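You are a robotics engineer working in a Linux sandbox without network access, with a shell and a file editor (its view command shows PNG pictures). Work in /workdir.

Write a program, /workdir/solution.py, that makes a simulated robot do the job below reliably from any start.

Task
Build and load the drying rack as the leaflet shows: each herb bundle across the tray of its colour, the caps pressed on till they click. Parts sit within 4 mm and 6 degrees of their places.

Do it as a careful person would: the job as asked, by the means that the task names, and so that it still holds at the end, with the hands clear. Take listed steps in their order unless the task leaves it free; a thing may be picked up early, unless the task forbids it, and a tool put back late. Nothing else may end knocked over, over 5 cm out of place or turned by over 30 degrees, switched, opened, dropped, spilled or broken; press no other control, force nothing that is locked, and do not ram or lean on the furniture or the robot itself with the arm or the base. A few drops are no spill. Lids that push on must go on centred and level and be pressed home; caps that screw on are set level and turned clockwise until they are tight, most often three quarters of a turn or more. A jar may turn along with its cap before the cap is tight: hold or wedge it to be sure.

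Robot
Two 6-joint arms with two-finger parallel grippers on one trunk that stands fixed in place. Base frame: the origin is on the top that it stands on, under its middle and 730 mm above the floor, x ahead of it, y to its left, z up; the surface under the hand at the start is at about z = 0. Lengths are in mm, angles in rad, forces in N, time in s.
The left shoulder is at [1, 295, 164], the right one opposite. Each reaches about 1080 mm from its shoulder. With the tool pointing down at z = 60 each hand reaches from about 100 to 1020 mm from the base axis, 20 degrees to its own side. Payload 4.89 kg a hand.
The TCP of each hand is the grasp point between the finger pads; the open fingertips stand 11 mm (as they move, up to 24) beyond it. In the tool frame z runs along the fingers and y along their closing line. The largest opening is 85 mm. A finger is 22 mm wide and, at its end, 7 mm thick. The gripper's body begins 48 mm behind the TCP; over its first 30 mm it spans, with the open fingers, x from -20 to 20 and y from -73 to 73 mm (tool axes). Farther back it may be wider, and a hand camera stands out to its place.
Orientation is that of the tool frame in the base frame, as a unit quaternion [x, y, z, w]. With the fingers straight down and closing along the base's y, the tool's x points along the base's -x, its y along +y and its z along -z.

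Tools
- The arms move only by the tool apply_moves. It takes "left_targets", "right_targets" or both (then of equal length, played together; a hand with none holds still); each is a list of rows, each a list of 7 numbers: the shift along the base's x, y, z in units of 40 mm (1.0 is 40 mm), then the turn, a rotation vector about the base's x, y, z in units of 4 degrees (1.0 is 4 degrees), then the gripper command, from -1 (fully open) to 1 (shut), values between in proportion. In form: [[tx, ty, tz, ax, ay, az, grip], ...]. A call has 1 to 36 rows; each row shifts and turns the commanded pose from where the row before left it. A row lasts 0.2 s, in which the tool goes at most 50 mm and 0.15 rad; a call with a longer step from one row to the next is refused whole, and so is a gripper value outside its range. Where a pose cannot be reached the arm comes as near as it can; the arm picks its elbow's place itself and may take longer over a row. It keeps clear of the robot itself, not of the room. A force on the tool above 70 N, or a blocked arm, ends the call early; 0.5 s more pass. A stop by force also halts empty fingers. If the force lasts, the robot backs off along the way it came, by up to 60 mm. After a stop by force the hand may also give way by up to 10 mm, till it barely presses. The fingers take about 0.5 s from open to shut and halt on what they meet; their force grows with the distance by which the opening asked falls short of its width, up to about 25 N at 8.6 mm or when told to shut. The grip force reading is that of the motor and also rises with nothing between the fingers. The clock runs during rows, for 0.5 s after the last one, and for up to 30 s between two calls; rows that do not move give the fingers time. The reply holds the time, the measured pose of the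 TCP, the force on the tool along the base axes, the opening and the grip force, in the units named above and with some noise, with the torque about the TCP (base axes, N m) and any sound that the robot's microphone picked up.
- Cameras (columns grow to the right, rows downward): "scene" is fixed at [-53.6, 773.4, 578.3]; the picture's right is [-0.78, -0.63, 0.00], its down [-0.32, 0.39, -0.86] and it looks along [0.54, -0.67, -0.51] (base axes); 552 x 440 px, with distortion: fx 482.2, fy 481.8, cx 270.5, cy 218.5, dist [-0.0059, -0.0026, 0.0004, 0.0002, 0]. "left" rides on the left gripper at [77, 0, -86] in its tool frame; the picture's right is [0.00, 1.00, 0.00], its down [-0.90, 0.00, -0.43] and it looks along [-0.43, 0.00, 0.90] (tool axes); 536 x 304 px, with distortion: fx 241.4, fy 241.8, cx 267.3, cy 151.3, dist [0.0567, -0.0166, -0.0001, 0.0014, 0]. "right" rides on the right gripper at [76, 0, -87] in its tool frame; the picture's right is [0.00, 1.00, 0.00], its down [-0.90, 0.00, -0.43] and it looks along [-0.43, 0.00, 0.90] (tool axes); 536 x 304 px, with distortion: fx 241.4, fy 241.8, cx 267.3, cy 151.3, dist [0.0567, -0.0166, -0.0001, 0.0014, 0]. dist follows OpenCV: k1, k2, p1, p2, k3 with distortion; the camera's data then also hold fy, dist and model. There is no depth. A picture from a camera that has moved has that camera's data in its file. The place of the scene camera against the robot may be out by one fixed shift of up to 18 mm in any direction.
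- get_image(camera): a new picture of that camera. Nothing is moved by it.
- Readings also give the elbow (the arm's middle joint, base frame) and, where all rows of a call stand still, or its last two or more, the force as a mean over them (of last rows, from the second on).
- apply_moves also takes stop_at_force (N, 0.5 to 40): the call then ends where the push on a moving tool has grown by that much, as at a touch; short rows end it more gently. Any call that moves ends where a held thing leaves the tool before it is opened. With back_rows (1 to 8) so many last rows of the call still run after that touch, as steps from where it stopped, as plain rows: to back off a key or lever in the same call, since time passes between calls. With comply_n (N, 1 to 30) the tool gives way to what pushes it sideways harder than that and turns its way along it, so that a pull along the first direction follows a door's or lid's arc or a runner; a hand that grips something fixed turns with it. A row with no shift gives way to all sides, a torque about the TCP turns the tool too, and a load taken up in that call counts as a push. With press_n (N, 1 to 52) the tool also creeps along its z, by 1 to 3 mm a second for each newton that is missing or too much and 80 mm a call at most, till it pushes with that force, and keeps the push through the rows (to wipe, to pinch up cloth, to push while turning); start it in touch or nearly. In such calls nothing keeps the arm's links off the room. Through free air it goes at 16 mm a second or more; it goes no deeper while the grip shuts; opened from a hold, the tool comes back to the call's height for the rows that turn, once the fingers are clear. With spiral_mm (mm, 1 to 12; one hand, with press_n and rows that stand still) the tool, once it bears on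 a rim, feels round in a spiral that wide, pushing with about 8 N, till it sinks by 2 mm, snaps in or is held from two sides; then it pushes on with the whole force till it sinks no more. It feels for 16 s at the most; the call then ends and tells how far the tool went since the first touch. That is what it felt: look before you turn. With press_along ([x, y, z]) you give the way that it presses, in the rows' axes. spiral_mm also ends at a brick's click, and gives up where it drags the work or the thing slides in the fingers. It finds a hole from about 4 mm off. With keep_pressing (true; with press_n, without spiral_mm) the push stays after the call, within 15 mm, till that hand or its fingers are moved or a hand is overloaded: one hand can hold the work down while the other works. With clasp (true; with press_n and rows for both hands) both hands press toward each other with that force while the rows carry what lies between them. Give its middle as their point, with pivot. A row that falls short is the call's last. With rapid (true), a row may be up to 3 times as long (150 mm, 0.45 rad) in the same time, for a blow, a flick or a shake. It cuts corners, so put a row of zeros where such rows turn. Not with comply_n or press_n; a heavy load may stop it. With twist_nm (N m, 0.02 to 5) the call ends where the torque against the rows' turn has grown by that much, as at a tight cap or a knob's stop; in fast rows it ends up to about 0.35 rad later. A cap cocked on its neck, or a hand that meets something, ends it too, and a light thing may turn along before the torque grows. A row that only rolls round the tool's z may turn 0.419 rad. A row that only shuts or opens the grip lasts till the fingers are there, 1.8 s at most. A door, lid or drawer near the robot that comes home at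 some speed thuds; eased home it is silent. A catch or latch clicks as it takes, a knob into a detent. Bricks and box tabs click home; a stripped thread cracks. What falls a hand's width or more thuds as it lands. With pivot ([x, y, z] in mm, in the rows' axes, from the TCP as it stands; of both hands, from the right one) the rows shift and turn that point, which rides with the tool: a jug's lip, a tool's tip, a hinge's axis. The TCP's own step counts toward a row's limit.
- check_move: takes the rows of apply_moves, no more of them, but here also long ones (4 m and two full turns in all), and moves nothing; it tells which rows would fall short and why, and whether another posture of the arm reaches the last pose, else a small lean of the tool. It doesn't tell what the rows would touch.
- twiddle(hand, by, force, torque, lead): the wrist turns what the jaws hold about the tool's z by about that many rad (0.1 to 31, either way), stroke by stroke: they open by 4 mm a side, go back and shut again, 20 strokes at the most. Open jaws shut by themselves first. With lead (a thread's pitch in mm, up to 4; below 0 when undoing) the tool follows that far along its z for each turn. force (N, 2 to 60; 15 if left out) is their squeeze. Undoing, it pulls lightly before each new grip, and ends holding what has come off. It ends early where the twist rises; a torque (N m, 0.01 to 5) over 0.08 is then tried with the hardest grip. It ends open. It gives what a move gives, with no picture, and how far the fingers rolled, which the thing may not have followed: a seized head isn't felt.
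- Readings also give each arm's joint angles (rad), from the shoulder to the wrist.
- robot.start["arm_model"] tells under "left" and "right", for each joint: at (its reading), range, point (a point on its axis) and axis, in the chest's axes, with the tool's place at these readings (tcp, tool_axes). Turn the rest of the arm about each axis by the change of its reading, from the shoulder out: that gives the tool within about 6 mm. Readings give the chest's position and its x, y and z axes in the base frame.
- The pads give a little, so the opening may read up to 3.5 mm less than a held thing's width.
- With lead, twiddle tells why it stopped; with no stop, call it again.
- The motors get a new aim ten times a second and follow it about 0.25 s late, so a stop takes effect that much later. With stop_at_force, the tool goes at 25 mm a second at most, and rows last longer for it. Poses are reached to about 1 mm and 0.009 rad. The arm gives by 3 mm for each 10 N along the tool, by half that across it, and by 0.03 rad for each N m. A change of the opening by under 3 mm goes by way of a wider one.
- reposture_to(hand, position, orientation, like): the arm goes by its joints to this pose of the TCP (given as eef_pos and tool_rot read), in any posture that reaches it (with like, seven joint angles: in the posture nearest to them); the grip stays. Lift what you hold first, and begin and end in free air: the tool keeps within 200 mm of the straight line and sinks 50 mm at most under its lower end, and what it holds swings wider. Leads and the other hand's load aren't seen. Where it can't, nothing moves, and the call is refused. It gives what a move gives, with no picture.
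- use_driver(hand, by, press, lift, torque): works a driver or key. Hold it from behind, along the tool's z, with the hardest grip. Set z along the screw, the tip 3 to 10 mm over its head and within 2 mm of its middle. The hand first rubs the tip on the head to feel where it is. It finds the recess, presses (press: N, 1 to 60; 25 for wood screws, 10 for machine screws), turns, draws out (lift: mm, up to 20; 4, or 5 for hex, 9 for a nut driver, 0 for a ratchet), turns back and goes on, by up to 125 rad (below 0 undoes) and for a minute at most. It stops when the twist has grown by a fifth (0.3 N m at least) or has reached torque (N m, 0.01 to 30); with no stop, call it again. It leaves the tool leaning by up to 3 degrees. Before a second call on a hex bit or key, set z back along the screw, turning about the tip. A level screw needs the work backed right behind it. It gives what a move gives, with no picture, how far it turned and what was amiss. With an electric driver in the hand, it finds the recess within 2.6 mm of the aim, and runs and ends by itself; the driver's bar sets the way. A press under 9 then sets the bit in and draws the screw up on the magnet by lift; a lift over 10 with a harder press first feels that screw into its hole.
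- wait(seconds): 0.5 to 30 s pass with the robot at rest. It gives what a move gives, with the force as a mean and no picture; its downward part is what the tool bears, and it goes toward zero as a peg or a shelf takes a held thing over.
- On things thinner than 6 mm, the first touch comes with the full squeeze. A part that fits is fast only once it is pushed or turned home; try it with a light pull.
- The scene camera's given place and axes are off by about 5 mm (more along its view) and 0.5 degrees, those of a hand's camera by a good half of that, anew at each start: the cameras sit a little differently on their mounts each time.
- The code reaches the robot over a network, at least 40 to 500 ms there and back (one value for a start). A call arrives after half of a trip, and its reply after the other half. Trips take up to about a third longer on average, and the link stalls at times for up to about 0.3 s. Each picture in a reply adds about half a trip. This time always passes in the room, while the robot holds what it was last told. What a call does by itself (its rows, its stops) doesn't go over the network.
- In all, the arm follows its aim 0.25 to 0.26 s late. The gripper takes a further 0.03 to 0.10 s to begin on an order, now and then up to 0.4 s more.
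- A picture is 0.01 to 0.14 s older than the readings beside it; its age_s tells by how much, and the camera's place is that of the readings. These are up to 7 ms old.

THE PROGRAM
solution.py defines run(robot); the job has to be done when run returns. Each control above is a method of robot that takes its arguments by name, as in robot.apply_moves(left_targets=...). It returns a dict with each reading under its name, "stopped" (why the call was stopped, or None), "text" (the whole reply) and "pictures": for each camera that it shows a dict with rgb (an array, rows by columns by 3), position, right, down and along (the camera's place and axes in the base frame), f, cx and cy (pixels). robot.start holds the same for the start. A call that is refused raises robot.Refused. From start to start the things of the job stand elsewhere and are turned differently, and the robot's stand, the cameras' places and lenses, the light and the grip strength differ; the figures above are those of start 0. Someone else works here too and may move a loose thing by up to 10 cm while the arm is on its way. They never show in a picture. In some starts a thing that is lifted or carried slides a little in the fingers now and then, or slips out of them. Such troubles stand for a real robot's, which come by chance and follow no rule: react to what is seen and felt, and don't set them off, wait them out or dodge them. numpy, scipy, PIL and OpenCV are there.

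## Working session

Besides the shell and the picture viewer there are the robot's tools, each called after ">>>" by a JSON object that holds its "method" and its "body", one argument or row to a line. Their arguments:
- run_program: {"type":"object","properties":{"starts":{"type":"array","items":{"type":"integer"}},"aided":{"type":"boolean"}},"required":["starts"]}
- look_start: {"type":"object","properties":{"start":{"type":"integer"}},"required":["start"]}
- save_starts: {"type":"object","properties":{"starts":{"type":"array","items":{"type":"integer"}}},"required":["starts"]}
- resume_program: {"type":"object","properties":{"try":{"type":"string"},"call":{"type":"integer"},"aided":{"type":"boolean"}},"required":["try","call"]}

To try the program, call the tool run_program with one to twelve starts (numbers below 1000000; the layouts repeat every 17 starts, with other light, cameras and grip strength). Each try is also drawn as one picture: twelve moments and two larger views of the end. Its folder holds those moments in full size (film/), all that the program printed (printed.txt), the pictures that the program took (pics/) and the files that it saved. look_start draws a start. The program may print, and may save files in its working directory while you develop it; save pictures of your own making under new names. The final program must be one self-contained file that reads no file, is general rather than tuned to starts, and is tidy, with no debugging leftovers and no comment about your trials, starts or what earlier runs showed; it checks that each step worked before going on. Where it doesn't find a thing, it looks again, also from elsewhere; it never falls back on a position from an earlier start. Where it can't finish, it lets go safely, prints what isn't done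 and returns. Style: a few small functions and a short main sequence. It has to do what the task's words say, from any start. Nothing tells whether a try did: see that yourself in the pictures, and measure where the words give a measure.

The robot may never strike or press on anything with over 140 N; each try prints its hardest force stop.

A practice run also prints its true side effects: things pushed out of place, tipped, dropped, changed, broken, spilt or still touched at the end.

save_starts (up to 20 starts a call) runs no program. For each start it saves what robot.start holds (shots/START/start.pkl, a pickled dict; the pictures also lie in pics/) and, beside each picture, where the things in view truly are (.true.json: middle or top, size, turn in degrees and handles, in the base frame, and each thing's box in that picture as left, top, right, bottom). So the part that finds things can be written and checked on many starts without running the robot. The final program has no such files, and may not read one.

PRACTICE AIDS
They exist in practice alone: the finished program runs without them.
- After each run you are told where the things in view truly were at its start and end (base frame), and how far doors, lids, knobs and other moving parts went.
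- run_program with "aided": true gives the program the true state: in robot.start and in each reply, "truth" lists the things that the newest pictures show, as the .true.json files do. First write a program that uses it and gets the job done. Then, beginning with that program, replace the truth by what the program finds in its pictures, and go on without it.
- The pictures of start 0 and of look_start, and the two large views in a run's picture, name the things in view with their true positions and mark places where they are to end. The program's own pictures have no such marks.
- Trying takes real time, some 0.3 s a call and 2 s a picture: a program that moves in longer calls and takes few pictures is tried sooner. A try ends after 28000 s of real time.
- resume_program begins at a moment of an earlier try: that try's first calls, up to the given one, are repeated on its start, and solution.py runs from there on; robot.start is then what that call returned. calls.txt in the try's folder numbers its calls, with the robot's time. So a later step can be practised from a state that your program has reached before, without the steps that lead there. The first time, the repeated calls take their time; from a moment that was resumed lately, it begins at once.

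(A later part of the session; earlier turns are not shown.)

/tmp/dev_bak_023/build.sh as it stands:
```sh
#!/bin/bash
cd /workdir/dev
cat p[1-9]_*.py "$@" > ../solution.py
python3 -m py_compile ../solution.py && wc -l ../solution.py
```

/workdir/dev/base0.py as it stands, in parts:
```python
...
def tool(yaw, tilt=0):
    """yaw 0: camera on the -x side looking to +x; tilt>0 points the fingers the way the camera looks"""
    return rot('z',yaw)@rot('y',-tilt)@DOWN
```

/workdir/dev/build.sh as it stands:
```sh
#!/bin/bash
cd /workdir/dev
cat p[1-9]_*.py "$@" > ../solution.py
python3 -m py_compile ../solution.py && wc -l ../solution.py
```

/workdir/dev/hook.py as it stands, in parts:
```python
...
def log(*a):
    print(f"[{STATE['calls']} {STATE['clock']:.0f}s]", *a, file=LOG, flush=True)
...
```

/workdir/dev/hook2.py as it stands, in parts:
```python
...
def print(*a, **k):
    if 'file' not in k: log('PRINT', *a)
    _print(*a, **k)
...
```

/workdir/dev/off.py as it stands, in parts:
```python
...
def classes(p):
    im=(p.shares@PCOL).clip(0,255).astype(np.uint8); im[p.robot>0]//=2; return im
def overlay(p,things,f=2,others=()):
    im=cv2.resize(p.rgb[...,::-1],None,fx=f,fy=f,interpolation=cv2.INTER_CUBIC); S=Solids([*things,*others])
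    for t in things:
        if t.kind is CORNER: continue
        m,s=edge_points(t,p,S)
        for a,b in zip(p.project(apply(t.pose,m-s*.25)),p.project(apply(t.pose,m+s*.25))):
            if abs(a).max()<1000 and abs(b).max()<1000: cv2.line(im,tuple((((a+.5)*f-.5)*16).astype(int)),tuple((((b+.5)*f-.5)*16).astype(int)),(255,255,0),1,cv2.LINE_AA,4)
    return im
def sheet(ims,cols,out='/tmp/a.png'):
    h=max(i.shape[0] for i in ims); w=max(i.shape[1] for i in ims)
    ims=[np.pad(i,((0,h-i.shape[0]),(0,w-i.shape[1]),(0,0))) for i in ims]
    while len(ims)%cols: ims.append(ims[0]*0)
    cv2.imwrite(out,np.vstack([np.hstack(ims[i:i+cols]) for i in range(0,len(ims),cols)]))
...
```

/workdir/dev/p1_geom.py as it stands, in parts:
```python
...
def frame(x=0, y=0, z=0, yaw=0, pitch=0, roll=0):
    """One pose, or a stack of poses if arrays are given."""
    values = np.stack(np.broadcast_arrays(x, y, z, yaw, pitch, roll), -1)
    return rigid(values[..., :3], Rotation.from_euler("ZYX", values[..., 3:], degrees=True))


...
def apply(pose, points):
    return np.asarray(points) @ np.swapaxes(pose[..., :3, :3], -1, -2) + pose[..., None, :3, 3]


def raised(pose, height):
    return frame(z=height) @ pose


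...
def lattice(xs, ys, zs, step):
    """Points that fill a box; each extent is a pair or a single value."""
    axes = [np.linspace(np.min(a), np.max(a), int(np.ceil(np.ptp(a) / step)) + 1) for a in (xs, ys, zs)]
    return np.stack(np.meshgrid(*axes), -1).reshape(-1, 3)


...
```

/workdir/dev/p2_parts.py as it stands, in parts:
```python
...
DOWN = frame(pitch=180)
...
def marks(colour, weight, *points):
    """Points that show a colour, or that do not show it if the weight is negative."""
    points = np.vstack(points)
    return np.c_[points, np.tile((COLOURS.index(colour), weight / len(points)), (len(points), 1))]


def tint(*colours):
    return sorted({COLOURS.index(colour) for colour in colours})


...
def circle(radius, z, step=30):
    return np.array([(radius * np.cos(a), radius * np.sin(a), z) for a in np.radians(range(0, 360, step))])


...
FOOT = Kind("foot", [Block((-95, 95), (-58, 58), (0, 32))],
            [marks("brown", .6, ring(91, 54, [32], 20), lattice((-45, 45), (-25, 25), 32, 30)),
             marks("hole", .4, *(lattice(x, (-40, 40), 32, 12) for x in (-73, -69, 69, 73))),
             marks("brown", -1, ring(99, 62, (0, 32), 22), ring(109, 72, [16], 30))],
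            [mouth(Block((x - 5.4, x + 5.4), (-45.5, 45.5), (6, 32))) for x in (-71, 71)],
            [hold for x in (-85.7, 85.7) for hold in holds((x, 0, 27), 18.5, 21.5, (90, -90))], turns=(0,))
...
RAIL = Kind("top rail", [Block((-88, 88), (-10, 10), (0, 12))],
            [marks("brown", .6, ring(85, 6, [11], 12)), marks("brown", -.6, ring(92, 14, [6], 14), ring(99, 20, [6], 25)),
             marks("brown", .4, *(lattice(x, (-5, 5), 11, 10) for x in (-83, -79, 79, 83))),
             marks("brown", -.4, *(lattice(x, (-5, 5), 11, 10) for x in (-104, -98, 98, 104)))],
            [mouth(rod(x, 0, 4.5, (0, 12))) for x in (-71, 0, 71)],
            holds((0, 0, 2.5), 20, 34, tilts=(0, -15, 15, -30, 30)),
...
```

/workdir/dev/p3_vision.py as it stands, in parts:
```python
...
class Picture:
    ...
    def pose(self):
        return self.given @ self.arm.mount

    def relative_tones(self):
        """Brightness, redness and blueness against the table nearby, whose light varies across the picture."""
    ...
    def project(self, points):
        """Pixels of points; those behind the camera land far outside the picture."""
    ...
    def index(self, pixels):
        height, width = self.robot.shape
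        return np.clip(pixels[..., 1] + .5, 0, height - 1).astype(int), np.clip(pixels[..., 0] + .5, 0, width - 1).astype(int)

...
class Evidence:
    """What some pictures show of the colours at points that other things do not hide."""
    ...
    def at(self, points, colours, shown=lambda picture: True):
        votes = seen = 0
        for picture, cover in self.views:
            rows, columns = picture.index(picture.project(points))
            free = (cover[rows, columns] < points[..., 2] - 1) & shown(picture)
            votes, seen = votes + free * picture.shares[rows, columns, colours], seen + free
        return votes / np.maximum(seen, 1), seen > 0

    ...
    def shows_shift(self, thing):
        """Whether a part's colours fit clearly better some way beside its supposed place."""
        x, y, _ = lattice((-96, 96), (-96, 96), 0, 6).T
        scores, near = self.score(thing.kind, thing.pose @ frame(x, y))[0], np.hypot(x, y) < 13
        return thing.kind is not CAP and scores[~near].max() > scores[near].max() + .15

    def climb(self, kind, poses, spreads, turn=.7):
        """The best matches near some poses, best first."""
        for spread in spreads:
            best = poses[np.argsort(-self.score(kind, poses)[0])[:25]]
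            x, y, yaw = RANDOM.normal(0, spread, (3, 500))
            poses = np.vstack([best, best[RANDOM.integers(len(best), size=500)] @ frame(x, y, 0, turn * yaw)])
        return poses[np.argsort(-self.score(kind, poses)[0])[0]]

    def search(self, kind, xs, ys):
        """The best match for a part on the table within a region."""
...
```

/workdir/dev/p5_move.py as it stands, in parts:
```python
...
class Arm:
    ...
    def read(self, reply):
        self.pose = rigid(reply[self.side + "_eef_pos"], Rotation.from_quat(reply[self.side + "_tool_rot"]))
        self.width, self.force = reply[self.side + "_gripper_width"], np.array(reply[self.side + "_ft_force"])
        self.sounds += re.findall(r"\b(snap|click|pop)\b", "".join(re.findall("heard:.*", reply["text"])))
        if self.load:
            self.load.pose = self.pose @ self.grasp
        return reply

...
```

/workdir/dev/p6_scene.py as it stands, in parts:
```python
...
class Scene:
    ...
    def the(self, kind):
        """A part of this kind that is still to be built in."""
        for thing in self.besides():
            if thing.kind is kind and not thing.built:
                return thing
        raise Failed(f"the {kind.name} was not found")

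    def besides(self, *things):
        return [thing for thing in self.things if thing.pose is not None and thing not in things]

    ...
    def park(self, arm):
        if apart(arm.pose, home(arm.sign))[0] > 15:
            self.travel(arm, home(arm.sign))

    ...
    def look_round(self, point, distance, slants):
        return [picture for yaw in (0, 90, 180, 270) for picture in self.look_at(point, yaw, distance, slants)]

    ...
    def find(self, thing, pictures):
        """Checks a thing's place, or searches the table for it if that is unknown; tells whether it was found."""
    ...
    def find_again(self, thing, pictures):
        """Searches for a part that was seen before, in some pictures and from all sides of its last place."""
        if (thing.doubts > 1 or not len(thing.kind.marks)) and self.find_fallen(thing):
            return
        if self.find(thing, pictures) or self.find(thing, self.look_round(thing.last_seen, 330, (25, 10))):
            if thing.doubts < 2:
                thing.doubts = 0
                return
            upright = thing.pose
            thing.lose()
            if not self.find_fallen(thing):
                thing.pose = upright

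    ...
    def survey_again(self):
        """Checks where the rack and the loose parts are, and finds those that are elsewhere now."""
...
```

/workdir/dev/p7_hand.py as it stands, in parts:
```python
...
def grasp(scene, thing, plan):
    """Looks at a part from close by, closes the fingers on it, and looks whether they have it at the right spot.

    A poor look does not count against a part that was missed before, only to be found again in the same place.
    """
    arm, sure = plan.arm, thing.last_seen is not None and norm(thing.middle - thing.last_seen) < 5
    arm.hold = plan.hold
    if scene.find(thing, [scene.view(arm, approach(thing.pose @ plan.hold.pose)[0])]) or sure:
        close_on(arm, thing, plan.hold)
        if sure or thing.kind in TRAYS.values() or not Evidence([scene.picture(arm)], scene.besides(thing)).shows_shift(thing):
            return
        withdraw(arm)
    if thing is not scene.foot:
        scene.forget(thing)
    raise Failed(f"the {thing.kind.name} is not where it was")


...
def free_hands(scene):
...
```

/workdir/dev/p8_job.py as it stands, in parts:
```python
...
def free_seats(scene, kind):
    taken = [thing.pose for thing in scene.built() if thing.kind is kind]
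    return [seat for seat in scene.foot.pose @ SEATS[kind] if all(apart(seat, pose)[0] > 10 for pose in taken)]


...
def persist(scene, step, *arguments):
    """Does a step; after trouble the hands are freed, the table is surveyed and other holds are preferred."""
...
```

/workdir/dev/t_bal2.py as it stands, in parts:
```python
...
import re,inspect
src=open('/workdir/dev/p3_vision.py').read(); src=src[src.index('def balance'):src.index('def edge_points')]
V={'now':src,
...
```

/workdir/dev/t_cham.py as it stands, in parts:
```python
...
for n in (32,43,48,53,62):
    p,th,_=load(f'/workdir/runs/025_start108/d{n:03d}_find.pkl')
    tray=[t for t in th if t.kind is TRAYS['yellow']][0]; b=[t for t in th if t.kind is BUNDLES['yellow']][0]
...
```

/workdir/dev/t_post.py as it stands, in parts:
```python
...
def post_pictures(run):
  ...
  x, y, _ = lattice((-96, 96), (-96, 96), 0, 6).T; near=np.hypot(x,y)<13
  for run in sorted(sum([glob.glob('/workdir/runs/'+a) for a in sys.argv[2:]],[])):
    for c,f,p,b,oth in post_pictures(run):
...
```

```bash
cd /workdir/dev; cat > t_post2.py <<'E'
__name__='x'; exec(open('/workdir/dev/t_post.py').read())
ims=[]
for run,call in [('030_start116','312'),('025_start108','144'),('025_start110','124'),('030_start125','158'),('030_start125','228'),('030_start116','288')]:
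    for c,f,p,b,oth in post_pictures('/workdir/runs/'+run):
        if c==call:
            im=classes(p)
            for m in b.kind.marks:
                u=p.project(apply(b.pose,[m[:3]]))[0]
                if abs(u).max()<1000: cv2.circle(im,tuple(u.astype(int)),2,(0,255,0) if m[4]>0 else (0,0,255),-1)
            ims+=[np.hstack([overlay(p,[b],1),im])]
            t=p.relative_tones(); pts=apply(b.pose,[(x,y,z) for x in (-50,50) for y,z in ((0,12),(-20,0),(20,0))]); print(run,c,t[p.index(p.project(pts))].round(2).tolist())
            break
sheet(ims,2); im=cv2.imread('/tmp/a.png'); cv2.imwrite('/tmp/a.png',cv2.resize(im,None,fx=.85,fy=.85,interpolation=cv2.INTER_AREA))
E
export OMP_NUM_THREADS=1 OPENBLAS_NUM_THREADS=1; timeout 400 python3 t_post2.py 2>&1 | sed 's/\([0-9]\.[0-9][0-9]\)[0-9]*/\1/g' | tail
```

```text
030_start116 312 [[-0.07, -0.01, -0.05], [0.07, 0.00, 0.02], [-0.07, 0.00, -0.02], [-0.81, 0.15, 0.10], [-1.15, 0.09, 0.37], [-1.82, -0.07, 0.07]]
025_start108 144 [[-0.95, 0.23, 0.11], [-0.02, -0.0, -0.00], [-0.31, 0.03, -0.10], [0.07, 0.05, 0.40], [-1.85, -0.00, 0.02], [-1.55, 0.02, 0.21]]
025_start110 124 [[-0.81, 0.20, 0.18], [-0.07, 0.00, 0.01], [-0.31, 0.05, -0.03], [-0.07, 0.07, 0.37], [-1.51, 0.01, 0.11], [-1.32, 0.07, 0.23]]
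030_start125 158 [[-0.95, 0.23, 0.05], [-0.03, 0.00, -0.0], [-0.28, 0.00, -0.10], [-0.10, 0.05, 0.36], [-1.05, 0.01, 0.34], [-1.87, 0.05, 0.21]]
030_start125 228 [[-0.62, 0.17, -0.00], [-1.72, 0.15, 0.40], [-1.29, 0.01, 0.20], [-0.68, 0.20, 0.01], [-0.07, -0.00, -0.07], [-0.0, -0.0, 0.03]]
030_start116 288 [[-0.89, 0.25, 0.0], [-0.37, 0.03, -0.11], [-0.02, -0.00, -0.00], [-0.62, 0.18, 0.20], [-0.58, 0.09, 0.34], [-1.59, 0.10, 0.27]]
```

View /tmp/a.png

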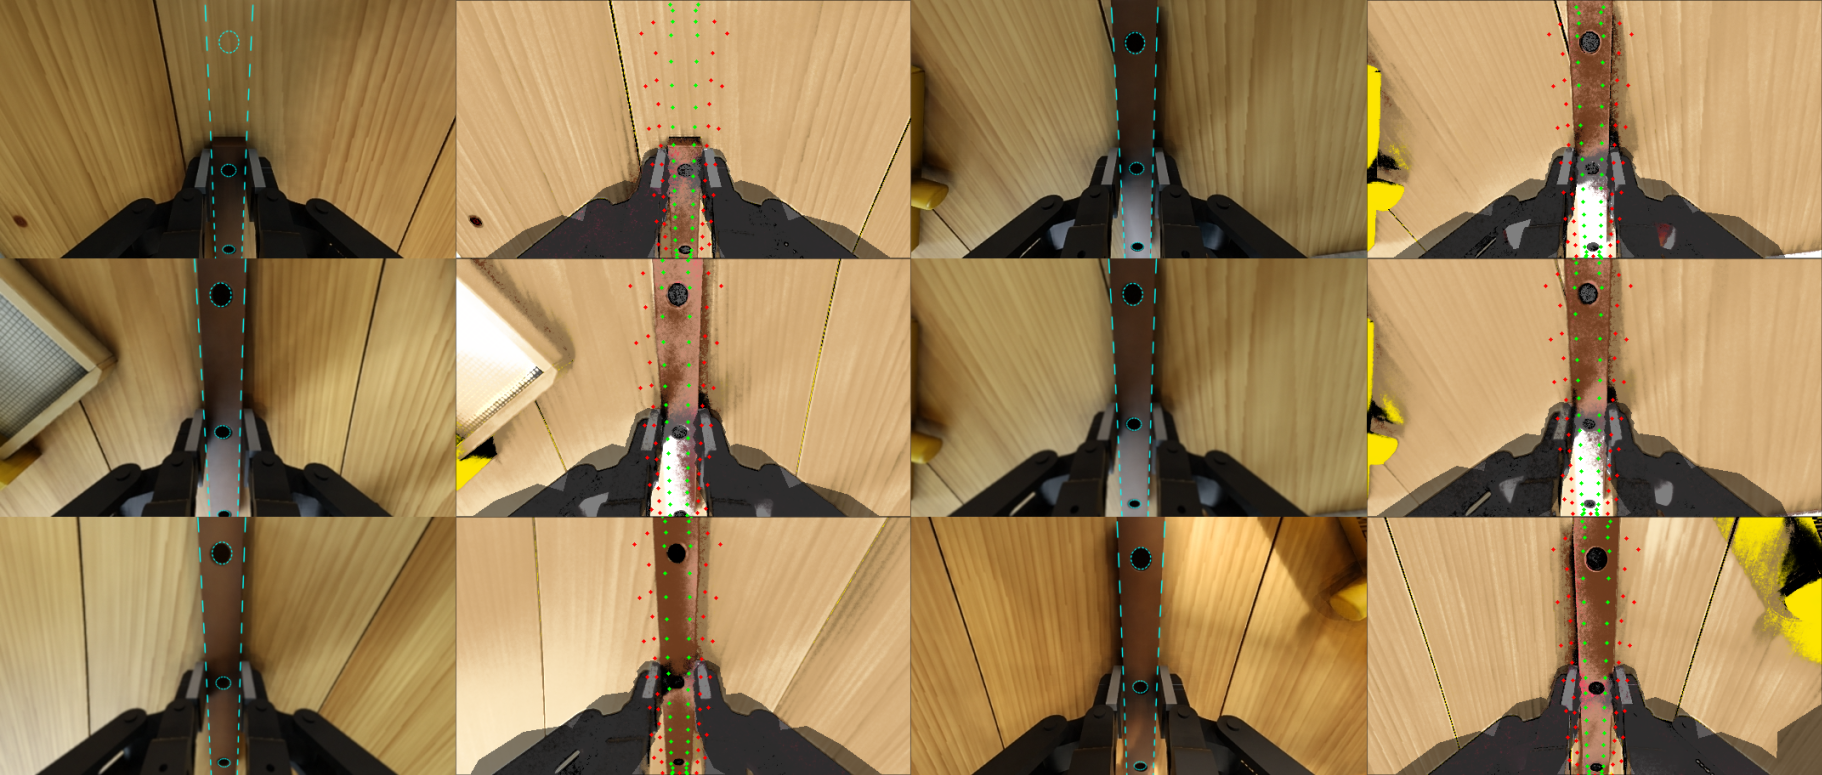

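```bash
cd /workdir/dev; cat > t_post3.py <<'E'
__name__='x'; exec(open('/workdir/dev/t_post.py').read())
R=collections.defaultdict(list)
def bare(ev,kind,pose):
    votes,seen=ev.at(apply(pose,kind.marks[kind.marks[:,4]>0,:3]),0)
    return votes.sum()/max(seen.sum(),1)
for run in sorted(sum([glob.glob('/workdir/runs/'+a) for a in sys.argv[1:]],[])):
    for c,f,p,b,oth in post_pictures(run):
        if not len(b.kind.marks): continue
        ev=Evidence([p],oth)
        v=[bare(ev,b.kind,b.pose@(frame(0,s) if b.kind is FOOT else frame(s))) for s in (0,25,-25,40,-40,71,-71)]
        R[b.kind.name].append(v+[ev.shows_shift(b)])
        if v[0]>.08 or R[b.kind.name][-1][-1]: print(run[-12:],c,b.kind.name,np.round(v[0],2),R[b.kind.name][-1][-1])
np.set_printoptions(precision=2)
for k,v in R.items(): print(k,len(v),'\n',np.percentile(np.array(v,float),(0,10,50,90,100),axis=0))
E
export OMP_NUM_THREADS=1 OPENBLAS_NUM_THREADS=1; timeout 550 python3 t_post3.py '030_*' '025_*' 2>&1 | tail -90
```

```text
025_start105 416 chamomile bundle 0.08 False
025_start107 363 chamomile bundle 0.09 False
030_start116 312 top rail 0.39 False
030_start116 432 top rail 0.0 True
foot 5 
 [[0.   0.1  0.12 0.17 0.08 0.21 0.16 0.  ]
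 [0.   0.13 0.12 0.22 0.08 0.24 0.16 0.  ]
 [0.   0.18 0.14 0.29 0.08 0.3  0.23 0.  ]
 [0.   0.2  0.16 0.34 0.11 0.32 0.23 0.  ]
 [0.   0.2  0.16 0.34 0.13 0.33 0.23 0.  ]]
top rail 51 
 [[0.   0.   0.   0.   0.   0.   0.   0.  ]
 [0.   0.   0.   0.   0.   0.   0.   0.  ]
 [0.   0.   0.   0.   0.   0.   0.   0.  ]
 [0.   0.   0.   0.   0.05 0.   0.02 0.  ]
 [0.39 0.35 0.3  0.26 0.33 0.12 0.41 1.  ]]
cap 94 
 [[0.   0.   0.   0.   0.   0.   0.   0.  ]
 [0.   0.   0.   0.   0.   0.   0.   0.  ]
 [0.   0.6  0.66 0.83 0.83 0.72 0.78 0.  ]
 [0.   0.87 0.88 0.91 0.9  0.89 0.9  0.  ]
 [0.   0.9  0.91 0.92 0.93 0.92 0.92 0.  ]]
mint bundle 28 
 [[0.   0.   0.   0.   0.01 0.   0.01 0.  ]
 [0.   0.03 0.13 0.12 0.21 0.22 0.34 0.  ]
 [0.   0.17 0.2  0.25 0.31 0.38 0.47 0.  ]
 [0.   0.22 0.22 0.33 0.37 0.5  0.53 0.  ]
 [0.   0.22 0.23 0.36 0.37 0.58 0.55 0.  ]]
chamomile bundle 36 
 [[0.   0.03 0.01 0.03 0.02 0.05 0.03 0.  ]
 [0.   0.07 0.09 0.07 0.17 0.17 0.31 0.  ]
 [0.03 0.18 0.18 0.29 0.31 0.44 0.46 0.  ]
 [0.07 0.26 0.23 0.36 0.37 0.59 0.58 0.  ]
 [0.09 0.28 0.26 0.39 0.39 0.6  0.64 0.  ]]
rose bundle 25 
 [[0.   0.   0.04 0.   0.17 0.   0.25 0.  ]
 [0.   0.04 0.11 0.05 0.2  0.11 0.32 0.  ]
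 [0.   0.21 0.18 0.27 0.32 0.43 0.47 0.  ]
 [0.01 0.23 0.22 0.33 0.36 0.52 0.53 0.  ]
 [0.02 0.24 0.22 0.36 0.36 0.57 0.55 0.  ]]
lavender bundle 28 
 [[0.   0.04 0.15 0.07 0.2  0.09 0.35 0.  ]
 [0.   0.11 0.17 0.16 0.25 0.25 0.41 0.  ]
 [0.   0.19 0.2  0.28 0.32 0.43 0.48 0.  ]
 [0.01 0.23 0.22 0.33 0.36 0.5  0.54 0.  ]
 [0.02 0.24 0.23 0.37 0.37 0.52 0.55 0.  ]]
```

```bash
cd /workdir/runs; python3 - <<'E'
import glob,re,collections,numpy as np
R=collections.defaultdict(list); Z={'top rail':213,'ladder side':6,'sign':211,'cap':225}
for f in sorted(glob.glob('0[23]*/log.txt')):
    L=open(f).read().split('\n'); kind=None
    for i,l in enumerate(L):
        g=re.search(r'grasp (.*?) (left|right)',l)
        if g: kind=g[1]
        m=re.search(r'touch 6 (True|False) \[(.*?)\]',l)
        if m and kind in Z:
            v=np.array(m[2].split(),float)
            if kind!='ladder side' and v[2]<100: continue
            R[kind].append(v[2]-Z[kind])
            if kind!='cap' and abs(v[2]-Z[kind])>2.5: print(f,kind,l[:120])
for k,v in R.items(): print(k,len(v),np.percentile(v,(0,2,50,98,100)).round(1))
E
```

```text
022_start19/log.txt sign [690 1325s]   touch 6 True [ -0.2  34.6 213.7  -0.    0.1   0.1] [0.6 0.1 1.2] 8.1
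022_start25/log.txt top rail [124 229s]   touch 6 True [  0.9  34.9 224.1  -0.1   0.3   0.1] [0.1 0.5 0.7] 20.0
022_start28/log.txt top rail [300 538s]   touch 6 True [   0.3   33.6  206.1 -179.9    0.4    0.3] [-1.6 -0.5  2.5] 20.0
022_start28/log.txt top rail [1004 1650s]   touch 6 False [ -0.8  35.2 198.3   0.1   0.    0.4] [-0.1 -0.3  3.9] 19.9
022_start38/log.txt sign [768 1237s]   touch 6 True [  0.5  34.7 213.6  -0.3  -0.1   0.1] [-0.2  0.4  1.1] 8.1
025_start100/log.txt sign [699 1258s]   touch 6 True [  0.8  34.  214.7   0.2  -0.2  -0.1] [-0.2 -0.1  0.8] 7.9
025_start103/log.txt sign [866 1544s]   touch 6 True [ -0.2  34.1 218.9   0.2   0.1   0.1] [-0.6  1.3  0.8] 8.2
025_start106/log.txt sign [712 1117s]   touch 6 True [ -0.1  33.6 213.6  -0.1   0.2  -0.1] [-0.6  0.4  0.6] 8.0
030_start112/log.txt ladder side [185 316s]   touch 6 True [-71.1   0.8   3.3   0.1  -0.3   0.1] [-0.2 -0.1  0.5] 16.2
030_start115/log.txt ladder side [133 269s]   touch 6 True [ 70.   -0.1   1.5 180.   -0.3   0. ] [0.  0.5 0.2] 9.5
030_start116/log.txt top rail [324 580s]   touch 6 False [ -0.8 -33.5 202.6  -0.2  -0.2   0. ] [0.5 0.  3.6] 20.0
030_start123/log.txt ladder side [104 213s]   touch 6 True [ 71.5   0.5  19.3 179.9  -0.1   0. ] [ 0.9 -0.5  0.9] 9.9
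030_start125/log.txt sign [725 1255s]   touch 6 True [  0.2  34.1 214.2  -0.1   0.    0.1] [-0.1  0.1  0.3] 8.0
030_start127/log.txt ladder side [84 158s]   touch 6 True [-71.6  -0.3  14.3  -0.1   0.1   0.1] [ 0.7 -0.2  1.5] 10.0
ladder side 94 [-4.5 -2.4 -0.8  2.6 13.3]
top rail 94 [-14.7  -7.4  -0.8   1.2  11.1]
cap 125 [-1.5 -0.8  0.2  1.6  4. ]
sign 44 [0.3 0.7 1.8 4.3 7.9]
```

```bash
cd /workdir/dev; cat mkres.sh; cat hook3.py | head -40; cat > t_post4.py <<'E'
__name__='x'; exec(open('/workdir/dev/t_post.py').read())
R=[]
for run in sorted(sum([glob.glob('/workdir/runs/'+a) for a in sys.argv[1:]],[])):
    for c,f,p,b,oth in post_pictures(run):
        if b.kind is not RAIL: continue
        ev=Evidence([p],oth); M=b.kind.marks[b.kind.marks[:,4]>0,:3]
        P=apply(b.pose,M); t,seen=ev.at(P,0); s,_=ev.at(P,1)
        far=apply(inv(p.tool),P)[:,0]<-17
        Q=apply(p.tool@frame(z=26)@DOWN,lattice((50,85),(-15,15),0,30)[:0].tolist()+[(x,y,0) for x in (55,65,75) for y in (-15,15)])
        t2,seen2=ev.at(Q,0); s2,_=ev.at(Q,1)
        R.append([t.sum()/seen.sum(),(t+s).sum()/seen.sum(),(seen&far).sum()/seen.sum(),t2.sum()/max(seen2.sum(),1),(t2+s2).sum()/max(seen2.sum(),1),seen2.sum()])
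np.set_printoptions(precision=2)
print(np.percentile(np.array(R,float),(0,10,50,90,97,100),axis=0))
E
export OMP_NUM_THREADS=1 OPENBLAS_NUM_THREADS=1; timeout 550 python3 t_post4.py '030_*' '025_*' 2>&1 | tail -20
```

```text
#!/bin/bash
# usage: mkres.sh statefile expfile
cd /workdir/dev; (echo "SAVED = $(cat $1)"; cat $2) > /tmp/res.py
cat >> /tmp/res.py <<'PY'
def _run(robot):
    scene = Scene(robot); load_state(scene, SAVED); experiment(scene)
PY
./build.sh hook.py hook2.py /tmp/res.py
_follow = Arm.follow
def follow(arm, poses, **o):
    load, before = arm.load, arm.load and arm.load.pose
    try: return _follow(arm, poses, **o)
    except Failed:
        log('DROP', load.kind.name, vals(arm.pose @ arm.grasp), 'w', arm.width, STATE['reply']['text'][-200:].replace('\n', '|'))
        sc = SC['s']; spot = arm.pose[:3, 3] * (1, 1, 0)
        arm.lift(40)
        name = {'cap': 'dowel cap', 'sign': 'drying sign'}.get(load.kind.name, load.kind.name.replace(' tray', ' drying tray'))
        for p in sc.views_of(arm, [frame(*spot, y) for y in (0, -90 * arm.sign, 180)], 380, (0, 15)):
            dump('drop', sc, p)
        log('LIES', [(u['name'], u['centre'], u['tilt']) for u in STATE['truth'] if u['name'] == name or u['tilt'] > 4 and 'leaflet' not in u['name']])
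        raise
Arm.follow = follow
[[0.   0.   0.2  0.01 0.06 4.  ]
 [0.   0.   0.25 0.11 0.47 5.  ]
 [0.   0.   0.35 0.36 0.78 5.  ]
 [0.   0.04 0.42 0.54 0.96 6.  ]
 [0.   0.05 0.44 0.69 0.97 6.  ]
 [0.39 0.42 0.47 0.9  0.98 6.  ]]
```

```bash
cd /workdir/dev; sed -i 's/    return votes.sum()\/max(seen.sum(),1)/    return (votes+ev.at(apply(pose,kind.marks[kind.marks[:,4]>0,:3]),1)[0]).sum()\/max(seen.sum(),1)/; s/v\[0\]>.08/v[0]>.15/' t_post3.py; export OMP_NUM_THREADS=1 OPENBLAS_NUM_THREADS=1; timeout 550 python3 t_post3.py '030_*' '025_*' 2>&1 | tail -90
```

```text
030_start116 312 top rail 0.42 False
030_start116 432 top rail 0.0 True
foot 5 
 [[0.   0.16 0.18 0.26 0.17 0.23 0.23 0.  ]
 [0.01 0.17 0.18 0.27 0.19 0.27 0.26 0.  ]
 [0.01 0.21 0.19 0.35 0.23 0.32 0.32 0.  ]
 [0.01 0.22 0.23 0.37 0.24 0.36 0.32 0.  ]
 [0.02 0.23 0.24 0.38 0.24 0.37 0.33 0.  ]]
top rail 51 
 [[0.   0.   0.   0.   0.   0.   0.   0.  ]
 [0.   0.   0.   0.   0.   0.   0.   0.  ]
 [0.   0.   0.   0.01 0.   0.01 0.   0.  ]
 [0.04 0.04 0.04 0.04 0.07 0.05 0.04 0.  ]
 [0.42 0.37 0.32 0.31 0.39 0.13 0.42 1.  ]]
cap 94 
 [[0.   0.   0.   0.   0.   0.   0.   0.  ]
 [0.   0.   0.   0.   0.   0.   0.   0.  ]
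 [0.01 0.87 0.9  0.9  0.89 0.78 0.84 0.  ]
 [0.04 0.96 0.97 0.97 0.96 0.94 0.94 0.  ]
 [0.1  0.98 0.98 0.98 0.98 0.97 0.98 0.  ]]
mint bundle 28 
 [[0.   0.   0.   0.   0.01 0.   0.02 0.  ]
 [0.   0.05 0.15 0.14 0.23 0.25 0.37 0.  ]
 [0.   0.18 0.22 0.27 0.36 0.4  0.53 0.  ]
 [0.   0.24 0.24 0.39 0.39 0.58 0.58 0.  ]
 [0.   0.24 0.24 0.39 0.39 0.63 0.59 0.  ]]
chamomile bundle 36 
 [[0.   0.06 0.02 0.05 0.02 0.05 0.03 0.  ]
 [0.01 0.09 0.16 0.09 0.26 0.19 0.45 0.  ]
 [0.05 0.19 0.24 0.32 0.37 0.5  0.54 0.  ]
 [0.1  0.3  0.27 0.41 0.4  0.62 0.63 0.  ]
 [0.12 0.31 0.3  0.43 0.43 0.66 0.69 0.  ]]
rose bundle 25 
 [[0.   0.01 0.08 0.   0.2  0.   0.29 0.  ]
 [0.   0.06 0.18 0.06 0.24 0.12 0.37 0.  ]
 [0.02 0.23 0.25 0.3  0.39 0.47 0.56 0.  ]
 [0.05 0.27 0.26 0.37 0.41 0.58 0.59 0.  ]
 [0.08 0.29 0.27 0.38 0.42 0.61 0.62 0.  ]]
lavender bundle 28 
 [[0.   0.07 0.18 0.09 0.23 0.09 0.39 0.  ]
 [0.   0.12 0.2  0.18 0.28 0.29 0.46 0.  ]
 [0.01 0.22 0.23 0.29 0.38 0.46 0.56 0.  ]
 [0.02 0.24 0.24 0.36 0.39 0.54 0.58 0.  ]
 [0.03 0.26 0.26 0.39 0.4  0.57 0.65 0.  ]]
```

```bash
cd /workdir/dev; mkdir -p bak4; cp p[1-8]_*.py bak4/; python3 - <<'E'
def sub(f,a,b):
    s=open(f).read(); assert s.count(a)==1,(f,a); open(f,'w').write(s.replace(a,b))
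sub('p3_vision.py','''    def climb(self, kind''','''    def shows_table(self, thing):
        """Whether bare table shows where a part is supposed to be."""
        points = apply(thing.pose, thing.kind.marks[thing.kind.marks[:, 4] > 0, :3])
        (lit, seen), (shaded, _) = (self.at(points, colour) for colour in tint("table", "shade"))
        return (lit + shaded).sum() > .18 * max(seen.sum(), 1)

    def climb(self, kind''')
sub('p7_hand.py',"scene.besides(thing)).shows_shift(thing):","scene.besides(thing)).shows_table(thing):")
sub('p6_scene.py','''        if self.find(thing, pictures) or self.find(thing, self.look_round(thing.last_seen, 330, (25, 10))):
            if thing.doubts < 2:
                thing.doubts = 0
                return
            upright = thing.pose
''','''        if not (self.find(thing, pictures) or self.find(thing, self.look_round(thing.last_seen, 330, (25, 10)))):
            thing.doubts += 1
        elif thing.doubts < 2:
            thing.doubts = 0
        else:
            upright = thing.pose
''')
E
cat > /tmp/e1.py <<'E'
def experiment(scene):
    persist(scene, mount, RAIL)
    for arm in scene.arms: scene.park(arm)
E
./mkres.sh ../runs/030_start116/state_302_mount_toprail.txt /tmp/e1.py
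```

```text
1859 ../solution.py
```

>>> {"method": "resume_program", "body": {
  "try": "030_start116",
  "call": 302
}}

```text
start 116: the program ran to its end; ended at 663 s after 72 calls; force stops 0; side effects: none; picture: runs/031_start116/film.png
truly, at the start (base frame, mm): rack foot middle [406.0, -63.0, 16.0], turned 173.0 degrees; ladder side middle [438.0, 137.0, 121.0], turned -90.0 degrees; top rail middle [559.0, 334.0, 6.0], turned 87.0 degrees; ladder side middle [438.0, 73.0, 121.0], turned -90.0 degrees; top rail middle [327.0, 321.0, 6.0], turned 94.0 degrees; green drying tray middle [215.0, -274.0, 12.0], turned 9.0 degrees; mint bundle middle [592.0, -358.0, 9.0], turned -8.0 degrees; yellow drying tray middle [193.0, 226.0, 12.0], turned 136.0 degrees; chamomile bundle middle [499.0, -316.0, 9.0], turned -87.0 degrees; red drying tray middle [234.0, -516.0, 12.0], turned 127.0 degrees; rose bundle middle [379.0, -223.0, 9.0], turned -112.0 degrees; purple drying tray middle [199.0, -125.0, 12.0], turned 1.0 degrees; lavender bundle middle [483.0, -436.0, 9.0], turned 180.0 degrees; drying sign middle [438.0, 203.0, 54.0], turned 0.0 degrees; dowel cap middle [437.0, 35.0, 9.0], turned -103.0 degrees; dowel cap middle [503.0, -503.0, 9.0], turned -159.0 degrees
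truly, at the end (base frame, mm): rack foot middle [406.0, -63.0, 16.0], turned 173.0 degrees; ladder side middle [336.0, -54.0, 121.0], turned -7.0 degrees; top rail middle [411.0, -29.0, 219.0], turned 173.0 degrees; ladder side middle [477.0, -70.0, 121.0], turned -7.0 degrees; top rail middle [402.0, -97.0, 219.0], turned 174.0 degrees; green drying tray middle [215.0, -274.0, 12.0], turned 9.0 degrees; mint bundle middle [592.0, -358.0, 9.0], turned -8.0 degrees; yellow drying tray middle [193.0, 226.0, 12.0], turned 136.0 degrees; chamomile bundle middle [499.0, -316.0, 9.0], turned -87.0 degrees; red drying tray middle [234.0, -516.0, 12.0], turned 127.0 degrees; rose bundle middle [379.0, -223.0, 9.0], turned -112.0 degrees; purple drying tray middle [199.0, -125.0, 12.0], turned 1.0 degrees; lavender bundle middle [483.0, -436.0, 9.0], turned 180.0 degrees; drying sign middle [438.0, 203.0, 54.0], turned 0.0 degrees; dowel cap middle [288.0, 25.0, 9.0], turned -53.0 degrees; dowel cap middle [503.0, -503.0, 9.0], turned -159.0 degrees
Trying again: the top rail is not where it was
```

```bash
cd /workdir/dev; cat > /tmp/e1.py <<'E'
def experiment(scene):
    rail = scene.the(RAIL); rail.pose = raised(free_seats(scene, RAIL)[0], -7); rail.doubts = 2
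    for arm in scene.arms: arm.aim = arm.pose; arm.opening = 0 if arm.width < 5 else 85
    free_hands(scene); scene.survey_again()
    persist(scene, mount, RAIL)
    for arm in scene.arms: scene.park(arm)
E
./mkres.sh ../runs/030_start116/state_302_mount_toprail.txt /tmp/e1.py
```

```text
1862 ../solution.py
```

>>> {"method": "resume_program", "body": {
  "try": "030_start116",
  "call": 334
}}

```text
start 116: the program ran to its end; ended at 766 s after 123 calls; force stops 0; side effects: none; picture: runs/032_start116/film.png
truly, at the start (base frame, mm): rack foot middle [406.0, -63.0, 16.0], turned 173.0 degrees; ladder side middle [438.0, 137.0, 121.0], turned -90.0 degrees; top rail middle [559.0, 334.0, 6.0], turned 87.0 degrees; ladder side middle [438.0, 73.0, 121.0], turned -90.0 degrees; top rail middle [327.0, 321.0, 6.0], turned 94.0 degrees; green drying tray middle [215.0, -274.0, 12.0], turned 9.0 degrees; mint bundle middle [592.0, -358.0, 9.0], turned -8.0 degrees; yellow drying tray middle [193.0, 226.0, 12.0], turned 136.0 degrees; chamomile bundle middle [499.0, -316.0, 9.0], turned -87.0 degrees; red drying tray middle [234.0, -516.0, 12.0], turned 127.0 degrees; rose bundle middle [379.0, -223.0, 9.0], turned -112.0 degrees; purple drying tray middle [199.0, -125.0, 12.0], turned 1.0 degrees; lavender bundle middle [483.0, -436.0, 9.0], turned 180.0 degrees; drying sign middle [438.0, 203.0, 54.0], turned 0.0 degrees; dowel cap middle [437.0, 35.0, 9.0], turned -103.0 degrees; dowel cap middle [503.0, -503.0, 9.0], turned -159.0 degrees
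truly, at the end (base frame, mm): rack foot middle [406.0, -63.0, 16.0], turned 173.0 degrees; ladder side middle [336.0, -54.0, 121.0], turned -7.0 degrees; top rail middle [411.0, -28.0, 219.0], turned 174.0 degrees; ladder side middle [477.0, -70.0, 121.0], turned -7.0 degrees; top rail middle [402.0, -97.0, 219.0], turned 174.0 degrees; green drying tray middle [215.0, -274.0, 12.0], turned 9.0 degrees; mint bundle middle [592.0, -358.0, 9.0], turned -8.0 degrees; yellow drying tray middle [193.0, 226.0, 12.0], turned 136.0 degrees; chamomile bundle middle [499.0, -316.0, 9.0], turned -87.0 degrees; red drying tray middle [234.0, -516.0, 12.0], turned 127.0 degrees; rose bundle middle [379.0, -223.0, 9.0], turned -112.0 degrees; purple drying tray middle [199.0, -125.0, 12.0], turned 1.0 degrees; lavender bundle middle [483.0, -436.0, 9.0], turned 180.0 degrees; drying sign middle [438.0, 203.0, 54.0], turned 0.0 degrees; dowel cap middle [288.0, 25.0, 9.0], turned -53.0 degrees; dowel cap middle [503.0, -503.0, 9.0], turned -159.0 degrees
```

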